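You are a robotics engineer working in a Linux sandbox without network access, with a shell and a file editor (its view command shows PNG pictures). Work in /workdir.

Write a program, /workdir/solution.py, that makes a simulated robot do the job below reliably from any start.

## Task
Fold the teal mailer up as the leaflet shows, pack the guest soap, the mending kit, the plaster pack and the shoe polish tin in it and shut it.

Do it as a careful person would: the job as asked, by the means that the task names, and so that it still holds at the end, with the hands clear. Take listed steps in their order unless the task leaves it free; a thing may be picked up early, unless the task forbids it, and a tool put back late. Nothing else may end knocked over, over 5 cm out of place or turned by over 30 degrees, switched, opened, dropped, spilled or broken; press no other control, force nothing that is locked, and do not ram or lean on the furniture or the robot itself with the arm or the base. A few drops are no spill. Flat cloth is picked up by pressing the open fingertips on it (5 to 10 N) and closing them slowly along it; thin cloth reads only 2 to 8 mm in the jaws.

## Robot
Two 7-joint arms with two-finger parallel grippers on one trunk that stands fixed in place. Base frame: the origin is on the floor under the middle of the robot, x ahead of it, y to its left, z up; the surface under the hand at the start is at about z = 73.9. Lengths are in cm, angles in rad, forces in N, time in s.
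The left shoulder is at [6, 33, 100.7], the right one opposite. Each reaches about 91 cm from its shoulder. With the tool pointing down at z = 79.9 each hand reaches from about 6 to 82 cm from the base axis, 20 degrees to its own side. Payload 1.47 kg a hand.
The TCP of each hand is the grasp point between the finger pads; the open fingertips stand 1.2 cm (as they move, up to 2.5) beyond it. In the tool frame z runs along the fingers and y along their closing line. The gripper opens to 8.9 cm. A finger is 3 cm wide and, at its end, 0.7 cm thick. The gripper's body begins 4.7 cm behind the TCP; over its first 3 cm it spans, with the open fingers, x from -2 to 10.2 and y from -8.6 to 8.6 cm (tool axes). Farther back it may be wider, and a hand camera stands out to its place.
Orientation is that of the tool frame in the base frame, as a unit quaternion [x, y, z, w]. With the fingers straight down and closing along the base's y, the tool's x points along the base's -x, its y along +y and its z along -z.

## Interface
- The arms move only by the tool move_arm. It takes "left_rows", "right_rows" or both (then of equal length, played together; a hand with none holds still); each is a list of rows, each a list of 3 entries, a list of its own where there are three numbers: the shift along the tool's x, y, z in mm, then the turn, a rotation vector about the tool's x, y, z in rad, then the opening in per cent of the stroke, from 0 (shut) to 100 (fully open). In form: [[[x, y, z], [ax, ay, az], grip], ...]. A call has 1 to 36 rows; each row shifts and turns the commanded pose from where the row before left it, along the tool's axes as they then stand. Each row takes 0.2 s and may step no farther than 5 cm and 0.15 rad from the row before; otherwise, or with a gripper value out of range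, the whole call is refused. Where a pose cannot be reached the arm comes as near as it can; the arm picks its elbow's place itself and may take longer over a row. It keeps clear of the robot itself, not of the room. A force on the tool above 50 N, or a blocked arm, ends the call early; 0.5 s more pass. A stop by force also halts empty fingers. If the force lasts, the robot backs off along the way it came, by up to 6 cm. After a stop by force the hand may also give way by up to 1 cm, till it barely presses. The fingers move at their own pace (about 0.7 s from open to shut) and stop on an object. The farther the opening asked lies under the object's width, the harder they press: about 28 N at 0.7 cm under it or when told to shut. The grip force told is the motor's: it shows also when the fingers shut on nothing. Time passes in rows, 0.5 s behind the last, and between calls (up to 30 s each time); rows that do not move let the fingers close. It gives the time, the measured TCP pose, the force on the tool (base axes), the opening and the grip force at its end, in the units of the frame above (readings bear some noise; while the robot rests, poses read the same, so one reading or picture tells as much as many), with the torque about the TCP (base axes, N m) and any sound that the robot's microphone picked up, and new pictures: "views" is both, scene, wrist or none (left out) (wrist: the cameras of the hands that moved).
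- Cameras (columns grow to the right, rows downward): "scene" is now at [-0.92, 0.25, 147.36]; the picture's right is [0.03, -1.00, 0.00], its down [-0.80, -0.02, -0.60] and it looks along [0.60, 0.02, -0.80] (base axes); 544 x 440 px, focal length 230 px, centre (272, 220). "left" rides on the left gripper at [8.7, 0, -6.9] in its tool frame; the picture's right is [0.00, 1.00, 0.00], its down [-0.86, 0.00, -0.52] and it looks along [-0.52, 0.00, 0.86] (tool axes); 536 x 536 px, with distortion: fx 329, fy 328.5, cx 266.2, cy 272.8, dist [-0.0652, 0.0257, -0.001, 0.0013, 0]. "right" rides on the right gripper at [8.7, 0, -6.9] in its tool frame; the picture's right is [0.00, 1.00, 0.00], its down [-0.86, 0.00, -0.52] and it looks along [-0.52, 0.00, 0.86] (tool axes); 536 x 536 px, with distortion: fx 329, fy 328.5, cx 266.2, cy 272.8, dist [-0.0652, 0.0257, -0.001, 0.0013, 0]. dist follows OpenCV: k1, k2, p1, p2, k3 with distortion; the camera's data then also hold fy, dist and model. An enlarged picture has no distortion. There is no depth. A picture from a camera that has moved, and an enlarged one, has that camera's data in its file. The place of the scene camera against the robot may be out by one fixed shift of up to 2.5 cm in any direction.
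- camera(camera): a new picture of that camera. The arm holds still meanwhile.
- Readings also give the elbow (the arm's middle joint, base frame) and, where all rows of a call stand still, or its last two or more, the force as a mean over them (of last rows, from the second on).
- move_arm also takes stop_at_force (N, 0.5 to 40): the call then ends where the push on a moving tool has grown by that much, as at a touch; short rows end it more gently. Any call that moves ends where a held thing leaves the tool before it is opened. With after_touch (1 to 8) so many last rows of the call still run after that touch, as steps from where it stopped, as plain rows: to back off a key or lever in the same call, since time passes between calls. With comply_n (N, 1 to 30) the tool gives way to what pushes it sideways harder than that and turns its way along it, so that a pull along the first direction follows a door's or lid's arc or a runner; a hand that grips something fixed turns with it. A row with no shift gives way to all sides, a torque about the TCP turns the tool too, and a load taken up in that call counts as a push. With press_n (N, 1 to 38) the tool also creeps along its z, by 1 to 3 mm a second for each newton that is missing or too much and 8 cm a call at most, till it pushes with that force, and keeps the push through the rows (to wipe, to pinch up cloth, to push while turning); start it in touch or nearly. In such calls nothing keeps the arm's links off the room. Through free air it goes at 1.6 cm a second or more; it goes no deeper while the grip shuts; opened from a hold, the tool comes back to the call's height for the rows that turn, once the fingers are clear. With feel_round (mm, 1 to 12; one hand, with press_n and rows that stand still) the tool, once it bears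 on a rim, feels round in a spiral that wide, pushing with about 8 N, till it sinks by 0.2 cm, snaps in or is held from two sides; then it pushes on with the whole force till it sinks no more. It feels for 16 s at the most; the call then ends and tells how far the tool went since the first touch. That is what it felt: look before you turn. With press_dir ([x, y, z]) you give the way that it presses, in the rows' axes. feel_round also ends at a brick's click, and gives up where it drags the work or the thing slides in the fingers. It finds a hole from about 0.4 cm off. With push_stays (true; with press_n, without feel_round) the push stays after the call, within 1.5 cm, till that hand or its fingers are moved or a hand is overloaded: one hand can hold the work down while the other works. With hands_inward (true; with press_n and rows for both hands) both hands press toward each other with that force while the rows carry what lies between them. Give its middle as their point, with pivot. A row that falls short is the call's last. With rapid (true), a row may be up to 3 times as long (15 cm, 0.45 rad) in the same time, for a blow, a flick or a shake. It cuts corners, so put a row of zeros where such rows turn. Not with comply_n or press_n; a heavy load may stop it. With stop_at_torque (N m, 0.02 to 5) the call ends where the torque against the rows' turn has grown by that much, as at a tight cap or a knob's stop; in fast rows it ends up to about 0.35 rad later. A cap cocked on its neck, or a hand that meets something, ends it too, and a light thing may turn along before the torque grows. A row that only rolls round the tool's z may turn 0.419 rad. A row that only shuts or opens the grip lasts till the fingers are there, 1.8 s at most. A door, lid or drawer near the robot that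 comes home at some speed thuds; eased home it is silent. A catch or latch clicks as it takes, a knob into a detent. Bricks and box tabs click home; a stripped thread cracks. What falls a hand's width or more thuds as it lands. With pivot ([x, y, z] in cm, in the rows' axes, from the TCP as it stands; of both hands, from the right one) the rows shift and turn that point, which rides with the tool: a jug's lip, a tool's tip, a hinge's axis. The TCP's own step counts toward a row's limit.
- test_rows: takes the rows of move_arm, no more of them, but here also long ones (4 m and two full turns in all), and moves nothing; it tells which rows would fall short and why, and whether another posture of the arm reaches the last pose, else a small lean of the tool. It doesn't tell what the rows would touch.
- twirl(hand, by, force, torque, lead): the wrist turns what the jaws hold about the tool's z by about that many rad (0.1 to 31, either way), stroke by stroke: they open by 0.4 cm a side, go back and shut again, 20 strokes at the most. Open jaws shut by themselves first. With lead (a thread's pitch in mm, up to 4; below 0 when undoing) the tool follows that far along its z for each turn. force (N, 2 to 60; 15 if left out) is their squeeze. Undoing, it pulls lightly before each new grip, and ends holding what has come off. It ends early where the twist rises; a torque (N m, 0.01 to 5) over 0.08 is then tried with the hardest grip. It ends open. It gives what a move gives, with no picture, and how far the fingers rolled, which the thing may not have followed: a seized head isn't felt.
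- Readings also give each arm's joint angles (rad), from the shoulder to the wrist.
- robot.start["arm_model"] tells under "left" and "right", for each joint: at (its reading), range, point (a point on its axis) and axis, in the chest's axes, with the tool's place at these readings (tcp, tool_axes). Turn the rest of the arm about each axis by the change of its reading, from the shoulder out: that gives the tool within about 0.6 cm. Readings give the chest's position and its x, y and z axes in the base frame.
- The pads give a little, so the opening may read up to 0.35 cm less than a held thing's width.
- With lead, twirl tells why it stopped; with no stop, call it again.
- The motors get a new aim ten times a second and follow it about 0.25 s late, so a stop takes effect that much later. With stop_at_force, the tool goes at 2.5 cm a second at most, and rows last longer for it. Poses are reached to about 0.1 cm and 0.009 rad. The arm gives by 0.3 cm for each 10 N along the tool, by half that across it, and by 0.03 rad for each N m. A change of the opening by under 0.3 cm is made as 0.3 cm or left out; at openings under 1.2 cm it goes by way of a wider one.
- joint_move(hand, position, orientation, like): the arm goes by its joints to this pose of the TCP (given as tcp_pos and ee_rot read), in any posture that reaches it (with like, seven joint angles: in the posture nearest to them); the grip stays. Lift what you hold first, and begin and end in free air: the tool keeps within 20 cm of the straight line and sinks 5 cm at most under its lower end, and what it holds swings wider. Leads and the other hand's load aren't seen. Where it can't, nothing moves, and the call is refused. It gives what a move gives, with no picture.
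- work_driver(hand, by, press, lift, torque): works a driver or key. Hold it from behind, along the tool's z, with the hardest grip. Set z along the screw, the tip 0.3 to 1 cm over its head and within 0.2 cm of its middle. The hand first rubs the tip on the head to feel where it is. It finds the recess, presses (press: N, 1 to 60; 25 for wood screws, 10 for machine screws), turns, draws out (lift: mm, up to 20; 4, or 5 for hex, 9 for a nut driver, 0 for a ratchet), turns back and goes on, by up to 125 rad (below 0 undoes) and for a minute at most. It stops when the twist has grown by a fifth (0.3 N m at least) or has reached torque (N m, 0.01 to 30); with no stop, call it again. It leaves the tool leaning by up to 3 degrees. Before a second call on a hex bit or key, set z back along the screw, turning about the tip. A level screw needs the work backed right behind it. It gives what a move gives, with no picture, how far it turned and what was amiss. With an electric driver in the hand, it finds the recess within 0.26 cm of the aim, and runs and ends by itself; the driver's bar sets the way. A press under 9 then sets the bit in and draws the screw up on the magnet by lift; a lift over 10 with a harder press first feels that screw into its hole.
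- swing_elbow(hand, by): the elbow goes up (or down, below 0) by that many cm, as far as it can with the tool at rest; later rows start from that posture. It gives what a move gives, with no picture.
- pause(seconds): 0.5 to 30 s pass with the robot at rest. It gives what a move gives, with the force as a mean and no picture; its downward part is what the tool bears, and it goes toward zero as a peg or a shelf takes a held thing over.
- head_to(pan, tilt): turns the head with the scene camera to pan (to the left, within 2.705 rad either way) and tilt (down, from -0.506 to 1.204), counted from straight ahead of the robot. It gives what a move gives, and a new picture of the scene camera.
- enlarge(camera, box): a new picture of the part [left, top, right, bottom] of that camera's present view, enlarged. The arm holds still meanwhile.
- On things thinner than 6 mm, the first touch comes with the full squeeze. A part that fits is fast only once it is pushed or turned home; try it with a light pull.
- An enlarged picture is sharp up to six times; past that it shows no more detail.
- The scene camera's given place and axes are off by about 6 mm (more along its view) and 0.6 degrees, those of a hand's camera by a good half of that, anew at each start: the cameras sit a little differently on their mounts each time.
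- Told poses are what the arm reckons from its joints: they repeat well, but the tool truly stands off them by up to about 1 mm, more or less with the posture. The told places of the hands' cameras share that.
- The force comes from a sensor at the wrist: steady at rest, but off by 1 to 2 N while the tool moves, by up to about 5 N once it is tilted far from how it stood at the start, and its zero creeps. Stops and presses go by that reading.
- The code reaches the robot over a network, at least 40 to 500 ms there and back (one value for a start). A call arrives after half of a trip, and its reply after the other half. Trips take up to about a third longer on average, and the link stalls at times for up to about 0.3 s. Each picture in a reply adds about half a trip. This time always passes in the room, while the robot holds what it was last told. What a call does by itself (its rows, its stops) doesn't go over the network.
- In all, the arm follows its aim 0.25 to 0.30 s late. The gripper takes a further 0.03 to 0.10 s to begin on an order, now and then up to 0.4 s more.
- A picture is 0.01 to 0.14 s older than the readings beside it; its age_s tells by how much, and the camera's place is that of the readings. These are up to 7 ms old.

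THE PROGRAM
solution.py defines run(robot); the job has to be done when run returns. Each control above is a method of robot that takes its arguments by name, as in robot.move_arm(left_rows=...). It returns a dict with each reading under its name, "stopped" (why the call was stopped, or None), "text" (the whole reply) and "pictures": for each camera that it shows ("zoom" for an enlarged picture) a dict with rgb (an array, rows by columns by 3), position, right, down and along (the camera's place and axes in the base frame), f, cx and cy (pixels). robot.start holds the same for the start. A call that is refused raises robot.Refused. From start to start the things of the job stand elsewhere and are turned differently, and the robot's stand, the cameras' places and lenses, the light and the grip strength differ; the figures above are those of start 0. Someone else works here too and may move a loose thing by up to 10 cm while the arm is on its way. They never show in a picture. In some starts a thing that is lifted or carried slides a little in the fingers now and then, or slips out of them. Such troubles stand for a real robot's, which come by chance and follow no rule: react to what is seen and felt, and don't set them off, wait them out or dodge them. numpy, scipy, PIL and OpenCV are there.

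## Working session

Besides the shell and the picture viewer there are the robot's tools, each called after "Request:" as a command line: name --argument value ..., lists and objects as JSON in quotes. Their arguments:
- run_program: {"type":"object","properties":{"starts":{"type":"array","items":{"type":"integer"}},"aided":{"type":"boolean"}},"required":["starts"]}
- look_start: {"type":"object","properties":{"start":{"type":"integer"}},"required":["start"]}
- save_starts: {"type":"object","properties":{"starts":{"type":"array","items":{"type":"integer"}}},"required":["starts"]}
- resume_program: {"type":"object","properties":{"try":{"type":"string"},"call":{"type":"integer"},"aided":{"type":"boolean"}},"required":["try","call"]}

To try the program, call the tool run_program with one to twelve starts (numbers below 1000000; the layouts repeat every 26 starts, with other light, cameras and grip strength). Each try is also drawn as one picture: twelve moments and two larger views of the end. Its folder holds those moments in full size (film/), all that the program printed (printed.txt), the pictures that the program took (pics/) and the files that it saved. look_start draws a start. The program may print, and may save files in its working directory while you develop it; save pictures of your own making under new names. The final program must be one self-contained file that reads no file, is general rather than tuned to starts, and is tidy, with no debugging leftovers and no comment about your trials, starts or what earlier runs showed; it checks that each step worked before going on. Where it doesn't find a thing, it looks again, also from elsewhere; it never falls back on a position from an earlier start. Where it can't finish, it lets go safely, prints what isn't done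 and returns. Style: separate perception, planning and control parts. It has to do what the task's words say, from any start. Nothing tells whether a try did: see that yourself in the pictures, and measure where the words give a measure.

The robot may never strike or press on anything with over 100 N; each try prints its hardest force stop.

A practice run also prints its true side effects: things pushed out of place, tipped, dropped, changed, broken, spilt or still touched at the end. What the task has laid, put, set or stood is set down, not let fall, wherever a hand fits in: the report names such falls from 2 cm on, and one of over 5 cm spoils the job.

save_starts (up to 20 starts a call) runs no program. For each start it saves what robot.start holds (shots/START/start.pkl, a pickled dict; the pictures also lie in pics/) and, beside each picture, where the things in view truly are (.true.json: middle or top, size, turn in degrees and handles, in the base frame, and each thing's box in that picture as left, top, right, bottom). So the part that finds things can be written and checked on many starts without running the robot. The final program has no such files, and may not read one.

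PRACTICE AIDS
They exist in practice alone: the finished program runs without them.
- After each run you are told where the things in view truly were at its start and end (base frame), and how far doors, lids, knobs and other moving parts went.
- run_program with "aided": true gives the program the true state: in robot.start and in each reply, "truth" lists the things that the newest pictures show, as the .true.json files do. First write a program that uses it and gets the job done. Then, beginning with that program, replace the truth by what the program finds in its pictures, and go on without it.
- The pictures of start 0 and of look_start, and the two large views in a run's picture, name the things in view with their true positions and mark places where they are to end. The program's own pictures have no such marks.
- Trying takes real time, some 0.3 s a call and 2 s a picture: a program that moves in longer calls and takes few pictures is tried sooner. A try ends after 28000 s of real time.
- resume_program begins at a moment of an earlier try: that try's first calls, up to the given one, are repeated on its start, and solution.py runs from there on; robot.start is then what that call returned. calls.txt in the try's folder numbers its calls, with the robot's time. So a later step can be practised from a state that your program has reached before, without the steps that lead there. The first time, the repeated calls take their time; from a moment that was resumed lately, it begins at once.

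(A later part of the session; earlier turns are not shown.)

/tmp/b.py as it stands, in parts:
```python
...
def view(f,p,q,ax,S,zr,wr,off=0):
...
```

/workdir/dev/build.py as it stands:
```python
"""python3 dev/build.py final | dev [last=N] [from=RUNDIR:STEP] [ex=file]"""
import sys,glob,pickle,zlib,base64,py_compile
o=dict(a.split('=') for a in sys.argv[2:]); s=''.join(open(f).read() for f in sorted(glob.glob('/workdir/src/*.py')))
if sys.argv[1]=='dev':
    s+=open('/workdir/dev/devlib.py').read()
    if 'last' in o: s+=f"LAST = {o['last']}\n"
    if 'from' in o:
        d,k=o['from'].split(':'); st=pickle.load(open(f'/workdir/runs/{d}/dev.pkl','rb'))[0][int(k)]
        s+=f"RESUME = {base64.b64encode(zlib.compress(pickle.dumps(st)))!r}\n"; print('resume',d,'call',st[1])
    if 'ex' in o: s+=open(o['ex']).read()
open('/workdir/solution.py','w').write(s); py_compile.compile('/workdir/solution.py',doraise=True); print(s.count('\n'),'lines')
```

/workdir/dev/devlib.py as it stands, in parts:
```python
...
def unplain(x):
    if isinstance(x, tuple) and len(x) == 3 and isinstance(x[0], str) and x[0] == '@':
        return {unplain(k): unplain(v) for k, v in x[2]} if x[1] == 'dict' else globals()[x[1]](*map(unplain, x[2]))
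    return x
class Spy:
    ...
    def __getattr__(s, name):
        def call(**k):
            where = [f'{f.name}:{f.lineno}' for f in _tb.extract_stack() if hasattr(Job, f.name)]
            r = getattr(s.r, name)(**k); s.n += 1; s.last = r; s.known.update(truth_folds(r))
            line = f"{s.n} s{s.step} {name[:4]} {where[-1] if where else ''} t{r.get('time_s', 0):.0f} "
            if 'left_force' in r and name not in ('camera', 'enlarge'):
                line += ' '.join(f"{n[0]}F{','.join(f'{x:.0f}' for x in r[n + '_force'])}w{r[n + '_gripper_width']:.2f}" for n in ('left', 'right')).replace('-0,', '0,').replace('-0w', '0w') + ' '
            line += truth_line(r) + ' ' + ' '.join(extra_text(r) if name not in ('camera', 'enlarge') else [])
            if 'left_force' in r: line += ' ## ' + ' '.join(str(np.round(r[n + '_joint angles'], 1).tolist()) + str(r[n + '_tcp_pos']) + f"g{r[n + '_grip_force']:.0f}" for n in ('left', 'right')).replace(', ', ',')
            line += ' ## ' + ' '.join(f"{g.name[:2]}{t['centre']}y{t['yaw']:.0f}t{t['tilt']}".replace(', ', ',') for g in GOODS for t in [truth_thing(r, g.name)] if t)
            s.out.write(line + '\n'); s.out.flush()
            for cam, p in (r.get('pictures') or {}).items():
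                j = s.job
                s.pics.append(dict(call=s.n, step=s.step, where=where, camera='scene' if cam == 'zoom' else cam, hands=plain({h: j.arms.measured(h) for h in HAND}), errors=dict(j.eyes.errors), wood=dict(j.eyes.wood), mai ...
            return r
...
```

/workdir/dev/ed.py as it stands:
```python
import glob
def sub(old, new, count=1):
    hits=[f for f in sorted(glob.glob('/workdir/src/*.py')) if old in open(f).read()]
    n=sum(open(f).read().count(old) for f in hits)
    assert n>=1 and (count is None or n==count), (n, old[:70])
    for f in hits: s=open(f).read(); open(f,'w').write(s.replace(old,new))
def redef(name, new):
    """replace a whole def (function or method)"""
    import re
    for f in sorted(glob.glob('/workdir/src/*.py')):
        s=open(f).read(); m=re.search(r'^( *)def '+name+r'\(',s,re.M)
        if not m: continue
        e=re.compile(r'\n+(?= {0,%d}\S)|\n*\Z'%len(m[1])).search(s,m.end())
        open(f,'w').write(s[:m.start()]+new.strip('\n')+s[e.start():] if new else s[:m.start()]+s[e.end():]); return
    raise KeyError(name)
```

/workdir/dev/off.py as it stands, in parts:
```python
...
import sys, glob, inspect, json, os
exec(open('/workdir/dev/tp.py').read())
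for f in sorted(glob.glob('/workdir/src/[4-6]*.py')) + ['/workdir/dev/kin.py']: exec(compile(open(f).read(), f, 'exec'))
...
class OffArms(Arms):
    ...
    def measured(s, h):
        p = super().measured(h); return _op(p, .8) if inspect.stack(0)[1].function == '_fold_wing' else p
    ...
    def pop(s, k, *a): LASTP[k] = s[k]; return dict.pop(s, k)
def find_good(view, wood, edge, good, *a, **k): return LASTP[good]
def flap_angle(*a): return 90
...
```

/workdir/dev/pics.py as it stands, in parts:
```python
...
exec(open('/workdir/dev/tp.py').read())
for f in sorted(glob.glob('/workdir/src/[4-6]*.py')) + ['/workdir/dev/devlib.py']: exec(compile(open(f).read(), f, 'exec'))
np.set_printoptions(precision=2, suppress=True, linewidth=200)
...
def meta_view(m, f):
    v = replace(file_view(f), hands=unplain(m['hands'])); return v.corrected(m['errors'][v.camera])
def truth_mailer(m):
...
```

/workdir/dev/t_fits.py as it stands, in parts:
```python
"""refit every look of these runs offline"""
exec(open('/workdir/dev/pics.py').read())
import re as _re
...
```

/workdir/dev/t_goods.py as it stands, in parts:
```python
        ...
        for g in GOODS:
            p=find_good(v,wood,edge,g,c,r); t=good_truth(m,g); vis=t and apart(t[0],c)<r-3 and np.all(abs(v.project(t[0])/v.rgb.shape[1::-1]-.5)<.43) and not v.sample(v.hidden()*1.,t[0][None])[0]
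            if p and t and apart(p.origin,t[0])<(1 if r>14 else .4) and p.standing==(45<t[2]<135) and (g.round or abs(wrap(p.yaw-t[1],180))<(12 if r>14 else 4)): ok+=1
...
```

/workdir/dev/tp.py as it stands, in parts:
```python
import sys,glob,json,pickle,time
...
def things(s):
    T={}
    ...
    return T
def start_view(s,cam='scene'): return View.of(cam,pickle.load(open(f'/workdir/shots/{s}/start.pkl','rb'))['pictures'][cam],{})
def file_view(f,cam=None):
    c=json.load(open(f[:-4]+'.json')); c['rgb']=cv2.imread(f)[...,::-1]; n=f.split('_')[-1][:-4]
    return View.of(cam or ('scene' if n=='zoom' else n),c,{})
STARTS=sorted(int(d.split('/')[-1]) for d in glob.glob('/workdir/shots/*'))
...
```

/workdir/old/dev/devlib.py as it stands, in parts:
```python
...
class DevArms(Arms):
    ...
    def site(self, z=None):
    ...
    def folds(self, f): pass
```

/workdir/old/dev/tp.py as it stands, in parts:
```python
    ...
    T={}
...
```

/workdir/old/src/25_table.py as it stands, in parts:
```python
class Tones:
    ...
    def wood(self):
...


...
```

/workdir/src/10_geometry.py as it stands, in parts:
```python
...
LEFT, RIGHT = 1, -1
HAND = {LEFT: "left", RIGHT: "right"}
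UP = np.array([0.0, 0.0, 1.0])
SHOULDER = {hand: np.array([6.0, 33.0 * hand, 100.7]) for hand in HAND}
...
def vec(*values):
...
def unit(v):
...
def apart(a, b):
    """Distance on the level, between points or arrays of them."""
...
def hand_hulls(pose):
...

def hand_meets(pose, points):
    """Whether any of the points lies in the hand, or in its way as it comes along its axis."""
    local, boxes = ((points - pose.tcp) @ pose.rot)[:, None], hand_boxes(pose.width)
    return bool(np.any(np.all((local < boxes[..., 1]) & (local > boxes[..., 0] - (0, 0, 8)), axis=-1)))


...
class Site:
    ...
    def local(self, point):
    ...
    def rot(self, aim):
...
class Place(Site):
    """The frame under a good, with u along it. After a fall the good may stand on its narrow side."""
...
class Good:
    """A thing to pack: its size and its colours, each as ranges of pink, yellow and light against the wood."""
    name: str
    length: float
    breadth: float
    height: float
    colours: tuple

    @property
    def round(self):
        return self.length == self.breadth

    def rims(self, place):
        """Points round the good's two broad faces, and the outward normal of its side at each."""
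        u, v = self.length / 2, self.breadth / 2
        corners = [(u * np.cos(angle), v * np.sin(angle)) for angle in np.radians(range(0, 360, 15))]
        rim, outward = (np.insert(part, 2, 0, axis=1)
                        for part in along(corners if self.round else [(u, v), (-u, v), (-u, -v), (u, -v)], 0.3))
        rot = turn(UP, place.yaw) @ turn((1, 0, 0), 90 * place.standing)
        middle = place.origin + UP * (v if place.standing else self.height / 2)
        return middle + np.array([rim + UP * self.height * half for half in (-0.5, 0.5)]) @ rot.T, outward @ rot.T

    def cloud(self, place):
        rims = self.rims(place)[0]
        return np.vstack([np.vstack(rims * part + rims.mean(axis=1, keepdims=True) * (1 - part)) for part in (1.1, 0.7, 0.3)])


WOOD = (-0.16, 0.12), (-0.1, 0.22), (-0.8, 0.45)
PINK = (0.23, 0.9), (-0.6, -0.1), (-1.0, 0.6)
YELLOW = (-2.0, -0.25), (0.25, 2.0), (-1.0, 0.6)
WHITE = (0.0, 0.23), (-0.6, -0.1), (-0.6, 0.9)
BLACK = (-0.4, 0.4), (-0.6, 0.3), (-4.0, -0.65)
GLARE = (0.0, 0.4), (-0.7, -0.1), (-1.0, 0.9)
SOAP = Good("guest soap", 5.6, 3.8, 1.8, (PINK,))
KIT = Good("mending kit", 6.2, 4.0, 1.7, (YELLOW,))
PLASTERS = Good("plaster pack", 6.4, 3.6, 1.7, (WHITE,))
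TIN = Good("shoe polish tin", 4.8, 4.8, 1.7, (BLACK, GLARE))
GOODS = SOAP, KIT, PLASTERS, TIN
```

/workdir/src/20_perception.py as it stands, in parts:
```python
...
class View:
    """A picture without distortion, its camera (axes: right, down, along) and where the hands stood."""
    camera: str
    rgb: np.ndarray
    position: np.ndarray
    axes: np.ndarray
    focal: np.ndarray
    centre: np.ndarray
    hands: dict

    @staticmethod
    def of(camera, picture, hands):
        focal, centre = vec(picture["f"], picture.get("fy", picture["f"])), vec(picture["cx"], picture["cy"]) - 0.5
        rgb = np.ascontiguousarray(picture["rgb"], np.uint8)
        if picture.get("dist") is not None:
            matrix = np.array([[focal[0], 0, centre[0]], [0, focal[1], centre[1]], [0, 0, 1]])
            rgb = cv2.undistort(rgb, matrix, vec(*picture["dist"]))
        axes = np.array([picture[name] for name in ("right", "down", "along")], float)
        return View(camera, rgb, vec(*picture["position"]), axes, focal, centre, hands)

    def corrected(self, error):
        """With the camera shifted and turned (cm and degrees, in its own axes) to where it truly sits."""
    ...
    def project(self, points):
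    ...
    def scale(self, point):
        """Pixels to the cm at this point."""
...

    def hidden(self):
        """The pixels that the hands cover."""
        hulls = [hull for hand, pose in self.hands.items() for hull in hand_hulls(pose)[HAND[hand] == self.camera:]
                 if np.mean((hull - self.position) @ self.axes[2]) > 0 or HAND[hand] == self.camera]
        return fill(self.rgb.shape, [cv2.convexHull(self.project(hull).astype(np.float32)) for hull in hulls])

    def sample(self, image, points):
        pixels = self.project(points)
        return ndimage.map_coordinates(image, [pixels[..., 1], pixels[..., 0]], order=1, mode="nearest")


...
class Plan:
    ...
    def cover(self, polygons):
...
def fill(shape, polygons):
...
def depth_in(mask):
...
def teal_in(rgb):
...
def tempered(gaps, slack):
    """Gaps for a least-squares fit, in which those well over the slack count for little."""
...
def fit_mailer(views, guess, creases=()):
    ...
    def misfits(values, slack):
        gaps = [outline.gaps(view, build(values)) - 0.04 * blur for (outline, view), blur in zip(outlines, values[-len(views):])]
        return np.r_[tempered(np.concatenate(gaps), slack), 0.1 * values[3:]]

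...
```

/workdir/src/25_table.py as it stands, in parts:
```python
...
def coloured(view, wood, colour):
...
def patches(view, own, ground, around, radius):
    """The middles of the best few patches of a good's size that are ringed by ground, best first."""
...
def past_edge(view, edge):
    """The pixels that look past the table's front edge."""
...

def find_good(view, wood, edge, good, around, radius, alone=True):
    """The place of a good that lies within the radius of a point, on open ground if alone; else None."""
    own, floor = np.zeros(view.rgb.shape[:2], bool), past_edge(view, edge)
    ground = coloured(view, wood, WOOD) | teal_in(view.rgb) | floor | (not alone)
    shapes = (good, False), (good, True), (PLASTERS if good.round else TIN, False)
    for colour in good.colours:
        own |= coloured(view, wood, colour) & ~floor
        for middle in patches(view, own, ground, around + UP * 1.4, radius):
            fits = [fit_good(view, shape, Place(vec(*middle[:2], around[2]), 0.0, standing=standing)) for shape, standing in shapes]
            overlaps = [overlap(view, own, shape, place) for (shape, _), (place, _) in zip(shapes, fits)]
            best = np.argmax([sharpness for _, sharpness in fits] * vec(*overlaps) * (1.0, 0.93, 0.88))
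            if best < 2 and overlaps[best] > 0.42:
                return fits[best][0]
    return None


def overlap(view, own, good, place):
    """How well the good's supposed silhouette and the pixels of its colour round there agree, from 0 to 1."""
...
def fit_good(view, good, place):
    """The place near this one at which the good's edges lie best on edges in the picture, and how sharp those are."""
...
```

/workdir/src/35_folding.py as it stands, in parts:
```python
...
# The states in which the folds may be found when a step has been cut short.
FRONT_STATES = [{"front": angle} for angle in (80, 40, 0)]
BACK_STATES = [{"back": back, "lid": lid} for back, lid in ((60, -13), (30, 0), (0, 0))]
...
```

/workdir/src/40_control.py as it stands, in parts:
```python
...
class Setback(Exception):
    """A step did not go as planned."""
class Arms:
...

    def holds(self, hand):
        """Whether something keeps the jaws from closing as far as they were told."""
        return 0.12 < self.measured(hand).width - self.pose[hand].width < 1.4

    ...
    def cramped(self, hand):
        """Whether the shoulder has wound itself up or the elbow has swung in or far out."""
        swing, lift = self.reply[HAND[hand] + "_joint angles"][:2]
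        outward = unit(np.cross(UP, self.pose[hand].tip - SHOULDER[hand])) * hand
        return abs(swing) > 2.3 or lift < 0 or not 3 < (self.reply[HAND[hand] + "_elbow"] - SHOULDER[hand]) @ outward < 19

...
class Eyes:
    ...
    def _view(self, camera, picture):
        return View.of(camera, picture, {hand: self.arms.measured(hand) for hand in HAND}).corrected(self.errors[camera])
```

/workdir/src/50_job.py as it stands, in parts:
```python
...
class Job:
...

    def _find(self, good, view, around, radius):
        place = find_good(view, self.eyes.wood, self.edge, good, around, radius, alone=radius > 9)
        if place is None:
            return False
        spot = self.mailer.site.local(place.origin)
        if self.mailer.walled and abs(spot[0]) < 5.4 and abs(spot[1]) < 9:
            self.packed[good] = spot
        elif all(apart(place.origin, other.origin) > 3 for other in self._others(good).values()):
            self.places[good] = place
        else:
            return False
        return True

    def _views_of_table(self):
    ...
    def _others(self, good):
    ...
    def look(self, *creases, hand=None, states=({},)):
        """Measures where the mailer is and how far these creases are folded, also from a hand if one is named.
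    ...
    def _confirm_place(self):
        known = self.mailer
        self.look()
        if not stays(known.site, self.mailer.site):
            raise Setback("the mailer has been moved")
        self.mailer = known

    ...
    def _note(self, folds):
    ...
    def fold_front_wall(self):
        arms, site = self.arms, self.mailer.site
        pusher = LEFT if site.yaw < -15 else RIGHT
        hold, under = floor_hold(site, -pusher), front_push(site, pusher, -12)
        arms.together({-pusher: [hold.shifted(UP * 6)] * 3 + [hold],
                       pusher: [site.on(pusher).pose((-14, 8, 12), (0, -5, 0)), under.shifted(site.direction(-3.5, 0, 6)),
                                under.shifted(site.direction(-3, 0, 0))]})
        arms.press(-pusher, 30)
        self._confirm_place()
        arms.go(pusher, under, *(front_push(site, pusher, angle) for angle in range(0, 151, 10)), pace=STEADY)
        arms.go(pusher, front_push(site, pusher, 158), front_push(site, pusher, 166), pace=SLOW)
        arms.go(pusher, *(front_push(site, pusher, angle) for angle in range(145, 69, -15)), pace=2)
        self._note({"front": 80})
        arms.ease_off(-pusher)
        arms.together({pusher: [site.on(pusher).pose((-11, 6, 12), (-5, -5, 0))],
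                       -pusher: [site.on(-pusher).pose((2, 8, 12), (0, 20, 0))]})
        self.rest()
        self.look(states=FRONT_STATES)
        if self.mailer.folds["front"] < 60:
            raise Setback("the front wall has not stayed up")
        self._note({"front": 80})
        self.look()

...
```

View /tmp/m.png

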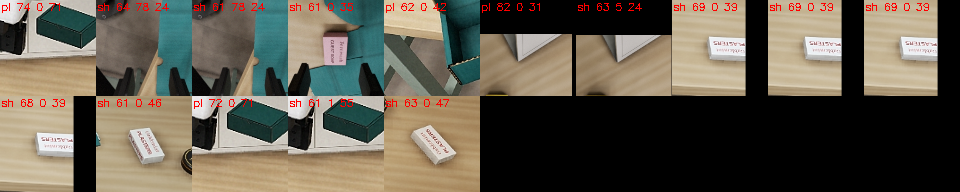

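```bash
cd /workdir && cp -r src /tmp/src_bak2 && python3 - <<'E'
exec(open('dev/ed.py').read())
sub('''    """A thing to pack: its size and its colours, each as ranges of pink, yellow and light against the wood."""''',
    '''    """A thing to pack: its size, its colours with the least share of each, and the least sharpness of its edges."""''')
sub('''    colours: tuple

''','''    colours: tuple
    sharpness: float = 0.3

''')
sub('''WOOD = (-0.16''','''# Colours are ranges of how much pinker, yellower and lighter than the table's wood something is.
WOOD = (-0.16''')
sub('''BLACK = (''','''RED = (0.23, 2.0), (-0.6, 0.2), (-1.5, 0.6)
BLACK = (''')
sub('(PINK,))','((PINK, 0.4),))'); sub('(YELLOW,))','((YELLOW, 0.4),))'); sub('(WHITE,))','((WHITE, 0.3), (RED, 0.012)))'); sub('(BLACK, GLARE))','((BLACK, 0.17), (GLARE, 0.0)), 0.48)')
redef('find_good','''
def find_good(view, wood, edge, good, around, radius, alone=True):
    """The places within the radius of a point at which the view shows this good, on open ground if alone."""
    floor = past_edge(view, edge)
    ground = coloured(view, wood, WOOD) | teal_in(view.rgb) | floor | (not alone)
    masks = [coloured(view, wood, colour) & ~floor for colour, _ in good.colours]
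    for own in np.logical_or.accumulate(masks):
        for middle in patches(view, own, ground, around + UP * 1.4, radius):
            rated = []
            for standing, credit in ((False, 1.0), (True, 0.6 if view.camera == "scene" else 0.9)):
                place, sharpness = fit_good(view, good, Place(vec(*middle[:2], around[2]), 0.0, standing=standing))
                overlap = likeness(view, masks, good, place)
                if overlap > 0.45 and sharpness > good.sharpness:
                    rated.append((credit * overlap * sharpness, place))
            if rated:
                yield max(rated, key=lambda entry: entry[0])[1]
''')
redef('overlap','''
def likeness(view, masks, good, place):
    """How well the good's supposed silhouette and the pixels of its colours round there agree, from 0 to 1."""
    corners = view.project(np.vstack(good.rims(place)[0])).astype(np.float32)
    supposed, own = fill(view.rgb.shape, [cv2.convexHull(corners)]), np.any(masks, axis=0)
    nearby = (depth_in(~supposed) < 2.0 * view.scale(place.origin)) & ~view.hidden()
    if any(np.sum(mask & supposed) < share * np.sum(supposed & nearby) for mask, (_, share) in zip(masks, good.colours)):
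        return 0.0
    return np.sum(supposed & own) / max(np.sum((supposed | own) & nearby), 1)
''')
redef('_find','''
    def _find(self, good, view, around, radius):
        for place in find_good(view, self.eyes.wood, self.edge, good, around, radius, alone=radius > 9):
            spot = self.mailer.site.local(place.origin)
            if self.mailer.walled and abs(spot[0]) < 5.4 and abs(spot[1]) < 9:
                if all(apart(spot, other) > 1.5 for other in self.packed.values()):
                    self.packed[good] = spot
                    return True
            elif all(apart(place.origin, other.origin) > 3 for other in self._others(good).values()):
                self.places[good] = place
                return True
        return False
''')
# forearms
sub('''and where the hands stood."""''','''and where the hands and elbows stood."""''')
sub('''    hands: dict

    @staticmethod
    def of(camera, picture, hands):''','''    hands: dict
    elbows: dict

    @staticmethod
    def of(camera, picture, hands, elbows):''')
sub('focal, centre, hands)','focal, centre, hands, elbows)')
redef('hidden','''
    def hidden(self):
        """The pixels that the hands and forearms cover."""
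        hulls = []
        for hand, pose in self.hands.items():
            parts = hand_hulls(pose) + forearm_hulls(pose, self.elbows[hand])
            in_front = [hull for hull in parts if np.mean((hull - self.position) @ self.axes[2]) > 3]
            hulls += hand_hulls(pose)[1:] if HAND[hand] == self.camera else in_front
        return fill(self.rgb.shape, [cv2.convexHull(self.project(hull).astype(np.float32)) for hull in hulls])
''')
redef('stretch','''
def wrist_joint(pose, toward):
    """It lies behind the tool and beside its axis, on the side where the arm comes from."""
    axis = pose.rot[:, 2]
    inward = toward - pose.tcp
    return pose.tcp - 24.7 * axis + 7.6 * unit(inward - axis * (inward @ axis))


def stretch(pose, hand):
    return np.linalg.norm(wrist_joint(pose, SHOULDER[hand]) - SHOULDER[hand])
''')
sub('''def hand_meets(''','''def forearm_hulls(pose, elbow):
    ball = 6.5 * np.array([unit(way) for way in product((-1, 0, 1), repeat=3) if any(way)])
    return [middle + ball for middle in np.linspace(wrist_joint(pose, elbow), elbow, 7)]


def hand_meets(''')
sub('''        return View.of(camera, picture, {hand: self.arms.measured(hand) for hand in HAND}).corrected(self.errors[camera])''',
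'''        hands, elbows = ({hand: reading(hand) for hand in HAND} for reading in (self.arms.measured, self.arms.elbow))
        return View.of(camera, picture, hands, elbows).corrected(self.errors[camera])''')
sub('''    def holds(self''','''    def elbow(self, hand):
        return vec(*self.reply[HAND[hand] + "_elbow"])

    def holds(self''')
sub('''(self.reply[HAND[hand] + "_elbow"] - SHOULDER[hand])''','''(self.elbow(hand) - SHOULDER[hand])''')
sub('''        known = self.mailer
        self.look()
''','''        """Raises Setback if the mailer is seen elsewhere than it should be; the hands may hide too much of it to tell."""
        known = self.mailer
        with suppress(Setback):
            self.look()
''')
sub('''tempered(np.concatenate(gaps), slack), 0.1 * values[3:]]''','''tempered(np.concatenate(gaps), slack), 0.1 * values]''')
sub('''FRONT_STATES = [{"front": angle} for angle in (80, 40, 0)]''','''FRONT_STATES = [{"front": wall, ("front ear", LEFT): ears, ("front ear", RIGHT): ears} for wall, ears in ((80, -15), (40, 0), (0, 0))]''')
sub('''        self._note({"front": 80})
        arms.ease_off''','''        self._note(FRONT_STATES[0])
        arms.ease_off''')
sub('''        if self.mailer.folds["front"] < 60:
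            raise Setback("the front wall has not stayed up")
        self._note({"front": 80})''','''        if self.mailer.folds["front"] < 50:
            raise Setback("the front wall has not stayed up")
        self._note(FRONT_STATES[0])''')
import re
def rs(f,a,b):
    s=open(f).read(); assert a in s,(f,a); open(f,'w').write(s.replace(a,b))
rs('dev/tp.py',"[cam],{})","[cam],{},{})"); rs('dev/tp.py',"n),c,{})","n),c,{},{})")
rs('dev/devlib.py',"errors=dict(j.eyes.errors)","elbows={h: j.arms.elbow(h) for h in HAND}, errors=dict(j.eyes.errors)")
rs('dev/pics.py',"hands=unplain(m['hands']))","hands=unplain(m['hands']), elbows=m.get('elbows') or {h: SHOULDER[h] + (10, 10 * h, 25) for h in HAND})")
E
grep -n "View\b\|elbow" dev/off.py | head; cat dev/t_fits.py; time python3 dev/t_goods.py 040_start9 040_start1 040_start5 038_start1 038_start2 038_start9 038_start5 037_start5 033_start3
```

```text
"""refit every look of these runs offline"""
exec(open('/workdir/dev/pics.py').read())
import re as _re
for run in sys.argv[1:]:
    d,metas,files=run_views(run); by={m['call']:(m,f) for m,f in zip(metas,files)}; inv={v:k for k,v in _SHORT.items()}; out=''
    for l in open(d+'/trace.txt'):
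        k=_re.match(r'(\d+) s(\d+) fit(\d)',l)
        if not k or k[2]=='0' or int(k[1]) not in by: continue
        c,n=int(k[1]),int(k[3]); cr=[inv[x] for x in _re.findall(r'(\w+)=',l)]
        m=by[c][0]; g=unplain(m['mailer']); s,match=_fit_mailer([meta_view(*by[i]) for i in range(c-n+1,c+1)],g,cr)
        t=truth_site(m,0) if truth_thing(m,'teal mailer') else g.site
        out+=f"s{k[2]}/{n} m{match:.2f} {s.site.origin[0]-t.origin[0]:.1f},{s.site.origin[1]-t.origin[1]:.1f},{s.site.yaw-t.yaw:.0f}"+''.join(f" {_SHORT[x]}{s.folds[x]:.0f}({m['known'].get(x,0):.0f})" for x in cr)+' | '
    print(run,out.replace('-0.0','0').replace('0.0','0'))Traceback (most recent call last):
  File "/workdir/dev/t_goods.py", line 18, in <module>
    if p and t and apart(p.origin,t[0])<(1 if r>14 else .4) and p.standing==(45<t[2]<135) and (g.round or abs(wrap(p.yaw-t[1],180))<(12 if r>14 else 4)): ok+=1
                         ^^^^^^^^
AttributeError: 'generator' object has no attribute 'origin'

real	0m0.430s
user	0m0.591s
sys	0m0.028s
```

```bash
cd /workdir && sed -i 's/p=find_good(v,wood,edge,g,c,r)/p=next(find_good(v,wood,edge,g,c,r),None)/' dev/t_goods.py && time python3 dev/t_goods.py 040_start9 040_start1 040_start5 038_start1 038_start2 038_start9 038_start5 037_start5 033_start3; python3 dev/off.py 38 0 | tail -18 | cut -c1-200
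```

```text
040_start9 ok 14  21s:me BAD[ 80.8 -22.3]y77([ 82.6 -22.5]y73t0) 22s:sh miss 52s:sh miss 281s:me BAD[ 77.1 -27.4]y-87([ 79.  -27.2]y93t0)
040_start1 ok 5 
040_start5 ok 5 
038_start1 ok 25  269s:me BAD[54.1  3.7]y-91([51.6  3.8]y90t0) 277s:me BAD[54.1  3.7]y-91([51.6  3.8]y90t0) 285s:me BAD[54.1  3.7]y-91([51.6  3.8]y90t0) 293s:me BAD[54.1  3.7]y-91([51.6  3.8]y90t0)
038_start2 ok 10 
038_start9 ok 3  21s:me BAD[ 80.7 -22.3]y77([ 82.6 -22.5]y73t0) 22s:sh miss
038_start5 ok 5 
037_start5 ok 4 
033_start3 ok 6 
bench [52.  0. 74.] 0.0
1 laying the blank ready 6s
real	1m51.651s
user	1m48.333s
sys	0m3.999s
Traceback (most recent call last):
  File "/workdir/dev/off.py", line 78, in <module>
    OffArms.together = _tg; print(i, name, f'{JOB.arms.robot.time:.0f}s'); step()
                                                                           ~~~~^^
  File "/workdir/src/50_job.py", line 241, in lay_ready
    self._clear(ground_needed(self.mailer.site, self.edge, self.bench))
    ~~~~~~~~~~~^^^^^^^^^^^^^^^^^^^^^^^^^^^^^^^^^^^^^^^^^^^^^^^^^^^^^^^^
  File "/workdir/src/50_job.py", line 264, in _clear
    self._set_aside(good, outlines)
    ~~~~~~~~~~~~~~~^^^^^^^^^^^^^^^^
  File "/workdir/src/50_job.py", line 270, in _set_aside
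    grip, start = self._pick(good, partial(moving_grip, obstacles=self._obstacles(good)))
                  ~~~~~~~~~~^^^^^^^^^^^^^^^^^^^^^^^^^^^^^^^^^^^^^^^^^^^^^^^^^^^^^^^^^^^^^
  File "/workdir/src/50_job.py", line 307, in _pick
    grip = self._reach_for(good, choose)
  File "/workdir/src/50_job.py", line 298, in _reach_for
    self._find(good, self.eyes.wrist(hand), self.places.pop(good).origin, 14)
    ~~~~~~~~~~^^^^^^^^^^^^^^^^^^^^^^^^^^^^^^^^^^^^^^^^^^^^^^^^^^^^^^^^^^^^^^^
  File "/workdir/src/50_job.py", line 115, in _find
    for place in find_good(view, self.eyes.wood, self.edge, good, around, radius, alone=radius > 9):
                 ~~~~~~~~~^^^^^^^^^^^^^^^^^^^^^^^^^^^^^^^^^^^^^^^^^^^^^^^^^^^^^^^^^^^^^^^^^^^^^^^^^
TypeError: 'Place' object is not iterable
```

```bash
cd /workdir && grep -n "find_good" dev/off.py
```

```text
60:def find_good(view, wood, edge, good, *a, **k): return LASTP[good]
```

```bash
cd /workdir && sed -i 's/return LASTP\[good\]/return [LASTP[good]]/' dev/off.py && python3 dev/off.py 38 0 | tail -22 | cut -c1-160; python3 dev/build.py dev
```

```text
8 folding the tuck and the wings 432s
  _fold_wing 507 r[ J1:0.03] 
  _fold_wing 508  r.link/wingR:0.0@12 r.body/wingR:0.2@12
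  _fold_wing 513 r[ J1:0.15] 
  _fold_wing 508  l.link/wingL:0.0@12 l.body/wingL:0.2@12
9 packing the guest soap 556s
  _reach_for 297 l[ SING0.02] 
  _pick 308 l[ SING-0.12] 
  _pick 309 l[ SING-0.37] 
  _pick 310 l[ SING-0.32] 
  pack 528 l[ SING-0.23] 
  _set_down 318  l.tip/floor:0.0@2
  _release 324  l.tip/floor:-0.1@0
10 packing the mending kit 597s
  _release 324  l.body/front:0.3@0
11 packing the plaster pack 636s
  _set_down 318  r.tip/floor:0.0@2
  _release 324  r.tip/floor:-0.1@0
12 packing the shoe polish tin 678s
  _release 324  r.body/front:0.3@0
13 shutting the lid 718s
756s
1931 lines
```

Request:
run_program --starts '[1,5,9,0]' --aided true

```text
start 1: the program ran to its end; ended at 712 s after 339 calls; force stops 0; side effects: none; picture: runs/041_start1/film.png
truly, at the start (base frame, cm): teal mailer middle [59.8, 0.6, 74.0], turned -113.0 degrees; guest soap middle [62.6, 37.7, 74.8], turned -55.0 degrees; teal mailer inside top [60.2, 0.5, 74.2], turned -113.0 degrees; mending kit middle [82.1, 18.9, 74.7], turned 149.0 degrees; plaster pack middle [67.3, -32.3, 74.7], turned -25.0 degrees; shoe polish tin middle [51.6, -26.3, 74.7], turned 16.0 degrees; teal mailer left front ear middle [56.6, 14.5, 74.0], turned to -0.0 degrees (shut 90.0, open 0.0); teal mailer front wall middle [52.0, 3.9, 74.0], turned to 0.0 degrees (shut 90.0, open 0.0); teal mailer left outer wall middle [64.6, 12.3, 74.0], turned to -0.0 degrees (shut 90.0, open 0.0); teal mailer left wall top middle [65.9, 15.4, 74.0], turned to 0.0 degrees (shut 90.0, open 0.0); teal mailer left inner wall middle [67.2, 18.5, 74.0], turned to 0.0 degrees (shut 90.0, open 0.0); teal mailer right inner wall middle [52.4, -17.3, 74.0], turned to 0.0 degrees (shut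 90.0, open 0.0); teal mailer right wall top middle [53.6, -14.2, 74.0], turned to 0.0 degrees (shut 90.0, open 0.0); teal mailer right front ear middle [47.7, -6.9, 74.0], turned to -0.0 degrees (shut 90.0, open 0.0); teal mailer right outer wall middle [54.9, -11.1, 74.0], turned to -0.0 degrees (shut 90.0, open 0.0); teal mailer left back ear middle [71.9, 8.2, 74.0], turned to 0.0 degrees (shut 90.0, open 0.0)
truly, at the end (base frame, cm): teal mailer middle [51.0, 0.1, 74.0], turned -90.0 degrees; mending kit middle [49.2, 3.9, 75.0], turned 90.0 degrees; teal mailer left wall top middle [51.0, 9.3, 80.2], turned to 87.2 degrees (shut 90.0, open 0.0); teal mailer right wall top middle [51.1, -9.2, 80.1], turned to 89.5 degrees (shut 90.0, open 0.0); teal mailer left outer wall middle [51.0, 9.7, 77.1], turned to 89.6 degrees (shut 90.0, open 0.0); teal mailer right outer wall middle [51.1, -9.5, 77.1], turned to 89.5 degrees (shut 90.0, open 0.0); teal mailer left inner wall middle [51.0, 9.0, 77.2], turned to 92.1 degrees (shut 90.0, open 0.0); teal mailer left lid wing middle [51.1, 8.5, 77.7], turned to 90.1 degrees (shut 90.0, open 0.0)
truly, parts that move: teal mailer left front ear turns from 90 (shut) to 0 (open) degrees: -0 at the start, -26.3 to 172 on the way, 89.5 at the end; teal mailer front wall turns from 90 (shut) to 0 (open) degrees: 0 at the start, 0 to 146.6 on the way, 89.3 at the end; teal mailer left outer wall turns from 90 (shut) to 0 (open) degrees: -0 at the start, -0 to 90.5 on the way, 89.6 at the end; teal mailer left wall top turns from 90 (shut) to 0 (open) degrees: 0 at the start, 0 to 92.5 on the way, 87.2 at the end; teal mailer left inner wall turns from 90 (shut) to 0 (open) degrees: 0 at the start, 0 to 108.7 on the way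, 92.1 at the end; teal mailer right inner wall turns from 90 (shut) to 0 (open) degrees: 0 at the start, 0 to 107.2 on the way, 89.8 at the end; teal mailer right wall top turns from 90 (shut) to 0 (open) degrees: 0 at the start, 0 to 99.7 on the way, 89.5 at the end; teal mailer right front ear turns from 90 (shut) to 0 (open) degrees: -0 at the start, -26.3 to 172 on the way, 89.5 at the end
Setback: something is in the hand's way
Setback: something is in the hand's way
Setback: something is in the hand's way
Setback: the lid has not stayed shut
Setback: something is in the hand's way
GAVE UP 13 shutting the lid

start 5: the program ran to its end; ended at 609 s after 284 calls; force stops 0; side effects: none; picture: runs/041_start5/film.png
truly, at the start (base frame, cm): teal mailer middle [49.5, 0.8, 74.7], turned -83.0 degrees; guest soap middle [49.1, 38.0, 75.4], turned -96.0 degrees; teal mailer inside top [49.9, 0.8, 74.8], turned -83.0 degrees; mending kit middle [61.7, 39.1, 75.4], turned -28.0 degrees; plaster pack middle [46.4, -35.4, 75.4], turned 122.0 degrees; shoe polish tin middle [41.4, -20.6, 75.4], turned -130.0 degrees; teal mailer right inner wall middle [52.0, -18.4, 74.7], turned to 0.0 degrees (shut 90.0, open 0.0); teal mailer left inner wall middle [47.1, 20.0, 74.7], turned to 0.0 degrees (shut 90.0, open 0.0); teal mailer right wall top middle [51.5, -15.1, 74.7], turned to 0.0 degrees (shut 90.0, open 0.0); teal mailer left wall top middle [47.5, 16.7, 74.7], turned to 0.0 degrees (shut 90.0, open 0.0); teal mailer right outer wall middle [51.1, -11.8, 74.7], turned to -0.0 degrees (shut 90.0, open 0.0); teal mailer right front ear middle [42.7, -11.8, 74.7], turned to -0.0 degrees (shut 90.0, open 0.0); teal mailer left outer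 wall middle [48.0, 13.3, 74.7], turned to -0.0 degrees (shut 90.0, open 0.0); teal mailer left back ear middle [56.3, 13.4, 74.7], turned to 0.0 degrees (shut 90.0, open 0.0); teal mailer right back ear middle [59.2, -9.7, 74.7], turned to 0.0 degrees (shut 90.0, open 0.0); teal mailer left front ear middle [39.8, 11.3, 74.7], turned to -0.0 degrees (shut 90.0, open 0.0)
truly, at the end (base frame, cm): teal mailer middle [49.0, 0.3, 74.7], turned -89.0 degrees; guest soap middle [49.1, 38.0, 75.4], turned -96.0 degrees; teal mailer inside top [49.4, 0.3, 74.8], turned -89.0 degrees; plaster pack middle [46.4, -35.4, 75.4], turned 122.0 degrees; shoe polish tin middle [58.7, -34.1, 75.4], turned -130.0 degrees; teal mailer left lid wing middle [55.2, 11.1, 86.0], turned to -0.8 degrees (shut 90.0, open 0.0); teal mailer tuck flap middle [56.6, 0.4, 93.8], turned to 0.1 degrees (shut 90.0, open 0.0); teal mailer right lid wing middle [55.4, -10.3, 86.0], turned to 0.4 degrees (shut 90.0, open 0.0); teal mailer left wall top middle [48.9, 9.6, 80.8], turned to 90.8 degrees (shut 90.0, open 0.0); teal mailer lid middle [55.3, 0.4, 86.0], turned to -10.6 degrees (shut 90.0, open 0.0); teal mailer right wall top middle [49.1, -9.0, 80.8], turned to 89.9 degrees (shut 90.0, open 0.0); teal mailer left outer wall middle [48.9, 9.9, 77.8], turned to 89.6 degrees (shut 90.0, open 0.0); teal mailer left inner wall middle [48.9, 9.2, 77.8], turned to 88.6 degrees (shut 90.0, open 0.0); teal mailer right front ear middle [46.1, -9.0, 77.6], turned to 89.5 degrees (shut 90.0, open 0.0); teal mailer right outer wall middle [49.1, -9.3, 77.8], turned to 89.5 degrees (shut 90.0, open 0.0); teal mailer right inner wall middle [49.1, -8.6, 77.8], turned to 89.5 degrees (shut 90.0, open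 0.0)
truly, parts that move: teal mailer right inner wall turns from 90 (shut) to 0 (open) degrees: 0 at the start, 0 to 109.3 on the way, 89.5 at the end; teal mailer left inner wall turns from 90 (shut) to 0 (open) degrees: 0 at the start, 0 to 110.2 on the way, 88.6 at the end; teal mailer right wall top turns from 90 (shut) to 0 (open) degrees: 0 at the start, 0 to 99.3 on the way, 89.9 at the end; teal mailer left wall top turns from 90 (shut) to 0 (open) degrees: 0 at the start, 0 to 98.1 on the way, 90.8 at the end; teal mailer right outer wall turns from 90 (shut) to 0 (open) degrees: -0 at the start, -0 to 90.5 on the way, 89.5 at the end; teal mailer right front ear turns from 90 (shut) to 0 (open) degrees: -0 at the start, -32.6 to 169.6 on the way, 89.5 at the end; teal mailer left outer wall turns from 90 (shut) to 0 (open) degrees: -0 at the start, -0.6 to 90.5 on the way, 89.6 at the end; teal mailer left back ear turns from 90 (shut) to 0 (open) degrees: 0 at the start, -1 to 162.7 on the way, 89.5 at the end
Setback: a pose is out of reach
Setback: a pose is out of reach
Setback: a pose is out of reach
Setback: a pose is out of reach
Setback: a pose is out of reach
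GAVE UP 8 folding the tuck and the wings

start 9: the program ran to its end; ended at 445 s after 228 calls; force stops 0; side effects: none; picture: runs/041_start9/film.png
truly, at the start (base frame, cm): teal mailer middle [44.7, -31.4, 74.6], turned -111.0 degrees; guest soap middle [60.3, -8.4, 75.4], turned 147.0 degrees; teal mailer inside top [45.1, -31.6, 74.8], turned -111.0 degrees; mending kit middle [82.6, -22.5, 75.3], turned 73.0 degrees; plaster pack middle [38.5, -61.3, 75.3], turned -61.0 degrees; shoe polish tin middle [29.1, -54.3, 75.3], turned 123.0 degrees; teal mailer left inner wall middle [51.6, -13.3, 74.6], turned to 0.0 degrees (shut 90.0, open 0.0); teal mailer left wall top middle [50.4, -16.5, 74.6], turned to 0.0 degrees (shut 90.0, open 0.0); teal mailer left front ear middle [41.0, -17.6, 74.6], turned to -0.0 degrees (shut 90.0, open 0.0); teal mailer left outer wall middle [49.2, -19.6, 74.6], turned to -0.0 degrees (shut 90.0, open 0.0); teal mailer right inner wall middle [37.8, -49.5, 74.6], turned to 0.0 degrees (shut 90.0, open 0.0); teal mailer right wall top middle [39.0, -46.4, 74.6], turned to 0.0 degrees (shut 90.0, open 0.0); teal mailer right outer wall middle [40.2, -43.3, 74.6], turned to -0.0 degrees (shut 90.0, open 0.0); teal mailer left back ear middle [56.6, -23.5, 74.6], turned to 0.0 degrees (shut 90.0, open 0.0); teal mailer right back ear middle [48.3, -45.3, 74.6], turned to 0.0 degrees (shut 90.0, open 0.0); teal mailer right front ear middle [32.8, -39.4, 74.6], turned to -0.0 degrees (shut 90.0, open 0.0)
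truly, at the end (base frame, cm): teal mailer middle [51.5, -18.7, 74.6], turned -121.0 degrees; guest soap middle [49.7, -63.8, 75.4], turned 147.0 degrees; teal mailer inside top [51.8, -18.9, 74.8], turned -121.0 degrees; mending kit middle [60.4, -58.8, 75.3], turned 73.0 degrees; plaster pack middle [38.5, -61.3, 75.3], turned -61.0 degrees; shoe polish tin middle [26.9, -56.3, 75.3], turned 124.0 degrees; teal mailer right lid wing middle [57.8, -34.9, 82.3], turned to -0.0 degrees (shut 90.0, open 0.0); teal mailer right inner wall middle [41.6, -35.3, 74.6], turned to 0.0 degrees (shut 90.0, open 0.0); leaflet middle [72.6, -71.0, 87.7], turned -118.0 degrees; teal mailer right wall top middle [43.3, -32.4, 74.6], turned to 0.0 degrees (shut 90.0, open 0.0); teal mailer right back ear middle [51.6, -29.2, 78.4], turned to 95.8 degrees (shut 90.0, open 0.0); teal mailer right outer wall middle [45.0, -29.5, 74.6], turned to 0.0 degrees (shut 90.0, open 0.0); teal mailer tuck flap middle [68.7, -29.0, 87.0], turned to 1.3 degrees (shut 90.0, open 0.0); teal mailer right front ear middle [40.0, -25.2, 77.4], turned to -12.6 degrees (shut 90.0, open 0.0); teal mailer lid middle [63.2, -25.7, 82.3], turned to -13.0 degrees (shut 90.0, open 0.0); teal mailer left inner wall middle [61.4, -2.0, 74.7], turned to 0.1 degrees (shut 90.0, open 0.0)
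truly, parts that move: teal mailer left inner wall turns from 90 (shut) to 0 (open) degrees: 0 at the start, 0 to 0.1 on the way, 0.1 at the end; teal mailer left wall top turns from 90 (shut) to 0 (open) degrees: 0 at the start, 0 to 0.4 on the way, 0.4 at the end; teal mailer left front ear turns from 90 (shut) to 0 (open) degrees: -0 at the start, -29.7 to -0 on the way, -12.6 at the end; teal mailer left outer wall turns from 90 (shut) to 0 (open) degrees: -0 at the start, -0 to 0.3 on the way, 0 at the end; teal mailer right inner wall turns from 90 (shut) to 0 (open) degrees: 0 at the start, 0 to 0 on the way, 0 at the end; teal mailer right wall top turns from 90 (shut) to 0 (open) degrees: 0 at the start, 0 to 0 on the way, 0 at the end; teal mailer right outer wall turns from 90 (shut) to 0 (open) degrees: -0 at the start, -0 to 0.2 on the way, 0 at the end; teal mailer left back ear turns from 90 (shut) to 0 (open) degrees: 0 at the start, -1 to 0 on the way, -1 at the end
Setback: a pose is out of reach
Setback: a pose is out of reach
Setback: a pose is out of reach
Setback: a pose is out of reach
Setback: a pose is out of reach
GAVE UP 4 folding the right ears

start 0: the program ran to its end; ended at 717 s after 317 calls; force stops 0; side effects: none; picture: runs/041_start0/film.png
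truly, at the start (base frame, cm): teal mailer middle [50.1, 3.7, 74.0], turned -86.0 degrees; guest soap middle [52.0, 36.0, 74.8], turned 112.0 degrees; teal mailer inside top [50.5, 3.7, 74.2], turned -86.0 degrees; mending kit middle [61.9, 24.0, 74.7], turned 136.0 degrees; plaster pack middle [44.0, -29.6, 74.7], turned -74.0 degrees; shoe polish tin middle [64.4, -31.6, 74.7], turned -98.0 degrees; teal mailer left inner wall middle [48.8, 23.0, 74.0], turned to 0.0 degrees (shut 90.0, open 0.0); teal mailer left wall top middle [49.0, 19.7, 74.0], turned to 0.0 degrees (shut 90.0, open 0.0); teal mailer left outer wall middle [49.2, 16.3, 74.0], turned to -0.0 degrees (shut 90.0, open 0.0); teal mailer left front ear middle [41.0, 14.7, 74.0], turned to -0.0 degrees (shut 90.0, open 0.0); teal mailer left back ear middle [57.6, 15.9, 74.0], turned to 0.0 degrees (shut 90.0, open 0.0); teal mailer left lid wing middle [66.1, 15.5, 74.0], turned to 0.0 degrees (shut 90.0, open 0.0); teal mailer front wall middle [41.7, 3.1, 74.0], turned to 0.0 degrees (shut 90.0, open 0.0); teal mailer right front ear middle [42.7, -8.5, 74.0], turned to -0.0 degrees (shut 90.0, open 0.0); teal mailer back wall middle [58.6, 4.3, 74.0], turned to -0.0 degrees (shut 90.0, open 0.0); teal mailer right wall top middle [51.3, -12.3, 74.0], turned to 0.0 degrees (shut 90.0, open 0.0)
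truly, at the end (base frame, cm): teal mailer middle [52.1, 0.5, 74.0], turned -91.0 degrees; guest soap middle [52.0, 36.0, 74.8], turned 112.0 degrees; teal mailer inside top [52.5, 0.5, 74.2], turned -91.0 degrees; mending kit middle [66.6, 28.7, 74.7], turned 136.0 degrees; plaster pack middle [44.2, -35.6, 74.7], turned -75.0 degrees; shoe polish tin middle [64.4, -31.6, 74.7], turned -98.0 degrees; teal mailer left lid wing middle [58.5, 11.1, 85.3], turned to 0.2 degrees (shut 90.0, open 0.0); teal mailer right lid wing middle [58.2, -10.3, 85.3], turned to 0.5 degrees (shut 90.0, open 0.0); teal mailer left wall top middle [52.3, 9.7, 80.1], turned to 90.7 degrees (shut 90.0, open 0.0); teal mailer right wall top middle [52.0, -8.8, 80.1], turned to 91.0 degrees (shut 90.0, open 0.0); teal mailer left outer wall middle [52.3, 10.1, 77.1], turned to 89.6 degrees (shut 90.0, open 0.0); teal mailer left inner wall middle [52.3, 9.4, 77.1], turned to 88.6 degrees (shut 90.0, open 0.0); teal mailer right outer wall middle [52.0, -9.1, 77.1], turned to 89.6 degrees (shut 90.0, open 0.0); teal mailer right front ear middle [49.0, -8.7, 76.9], turned to 89.5 degrees (shut 90.0, open 0.0); teal mailer right inner wall middle [52.0, -8.4, 77.1], turned to 88.3 degrees (shut 90.0, open 0.0); teal mailer tuck flap middle [59.7, 0.4, 93.1], turned to 1.1 degrees (shut 90.0, open 0.0)
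truly, parts that move: teal mailer left inner wall turns from 90 (shut) to 0 (open) degrees: 0 at the start, 0 to 108.6 on the way, 88.6 at the end; teal mailer left wall top turns from 90 (shut) to 0 (open) degrees: 0 at the start, 0 to 98.4 on the way, 90.7 at the end; teal mailer left outer wall turns from 90 (shut) to 0 (open) degrees: -0 at the start, -0 to 90.4 on the way, 89.6 at the end; teal mailer left front ear turns from 90 (shut) to 0 (open) degrees: -0 at the start, -31.9 to 172 on the way, 89.5 at the end; teal mailer left back ear turns from 90 (shut) to 0 (open) degrees: 0 at the start, -1 to 163 on the way, 89.5 at the end; teal mailer left lid wing turns from 90 (shut) to 0 (open) degrees: 0 at the start, -0.2 to 0.2 on the way, 0.2 at the end; teal mailer front wall turns from 90 (shut) to 0 (open) degrees: 0 at the start, 0 to 148.6 on the way, 90.1 at the end; teal mailer right front ear turns from 90 (shut) to 0 (open) degrees: -0 at the start, -31.9 to 171.6 on the way, 89.5 at the end
Setback: a pose is out of reach
Setback: a pose is out of reach
Setback: a pose is out of reach
Setback: a pose is out of reach
Setback: a pose is out of reach
GAVE UP 8 folding the tuck and the wings
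```

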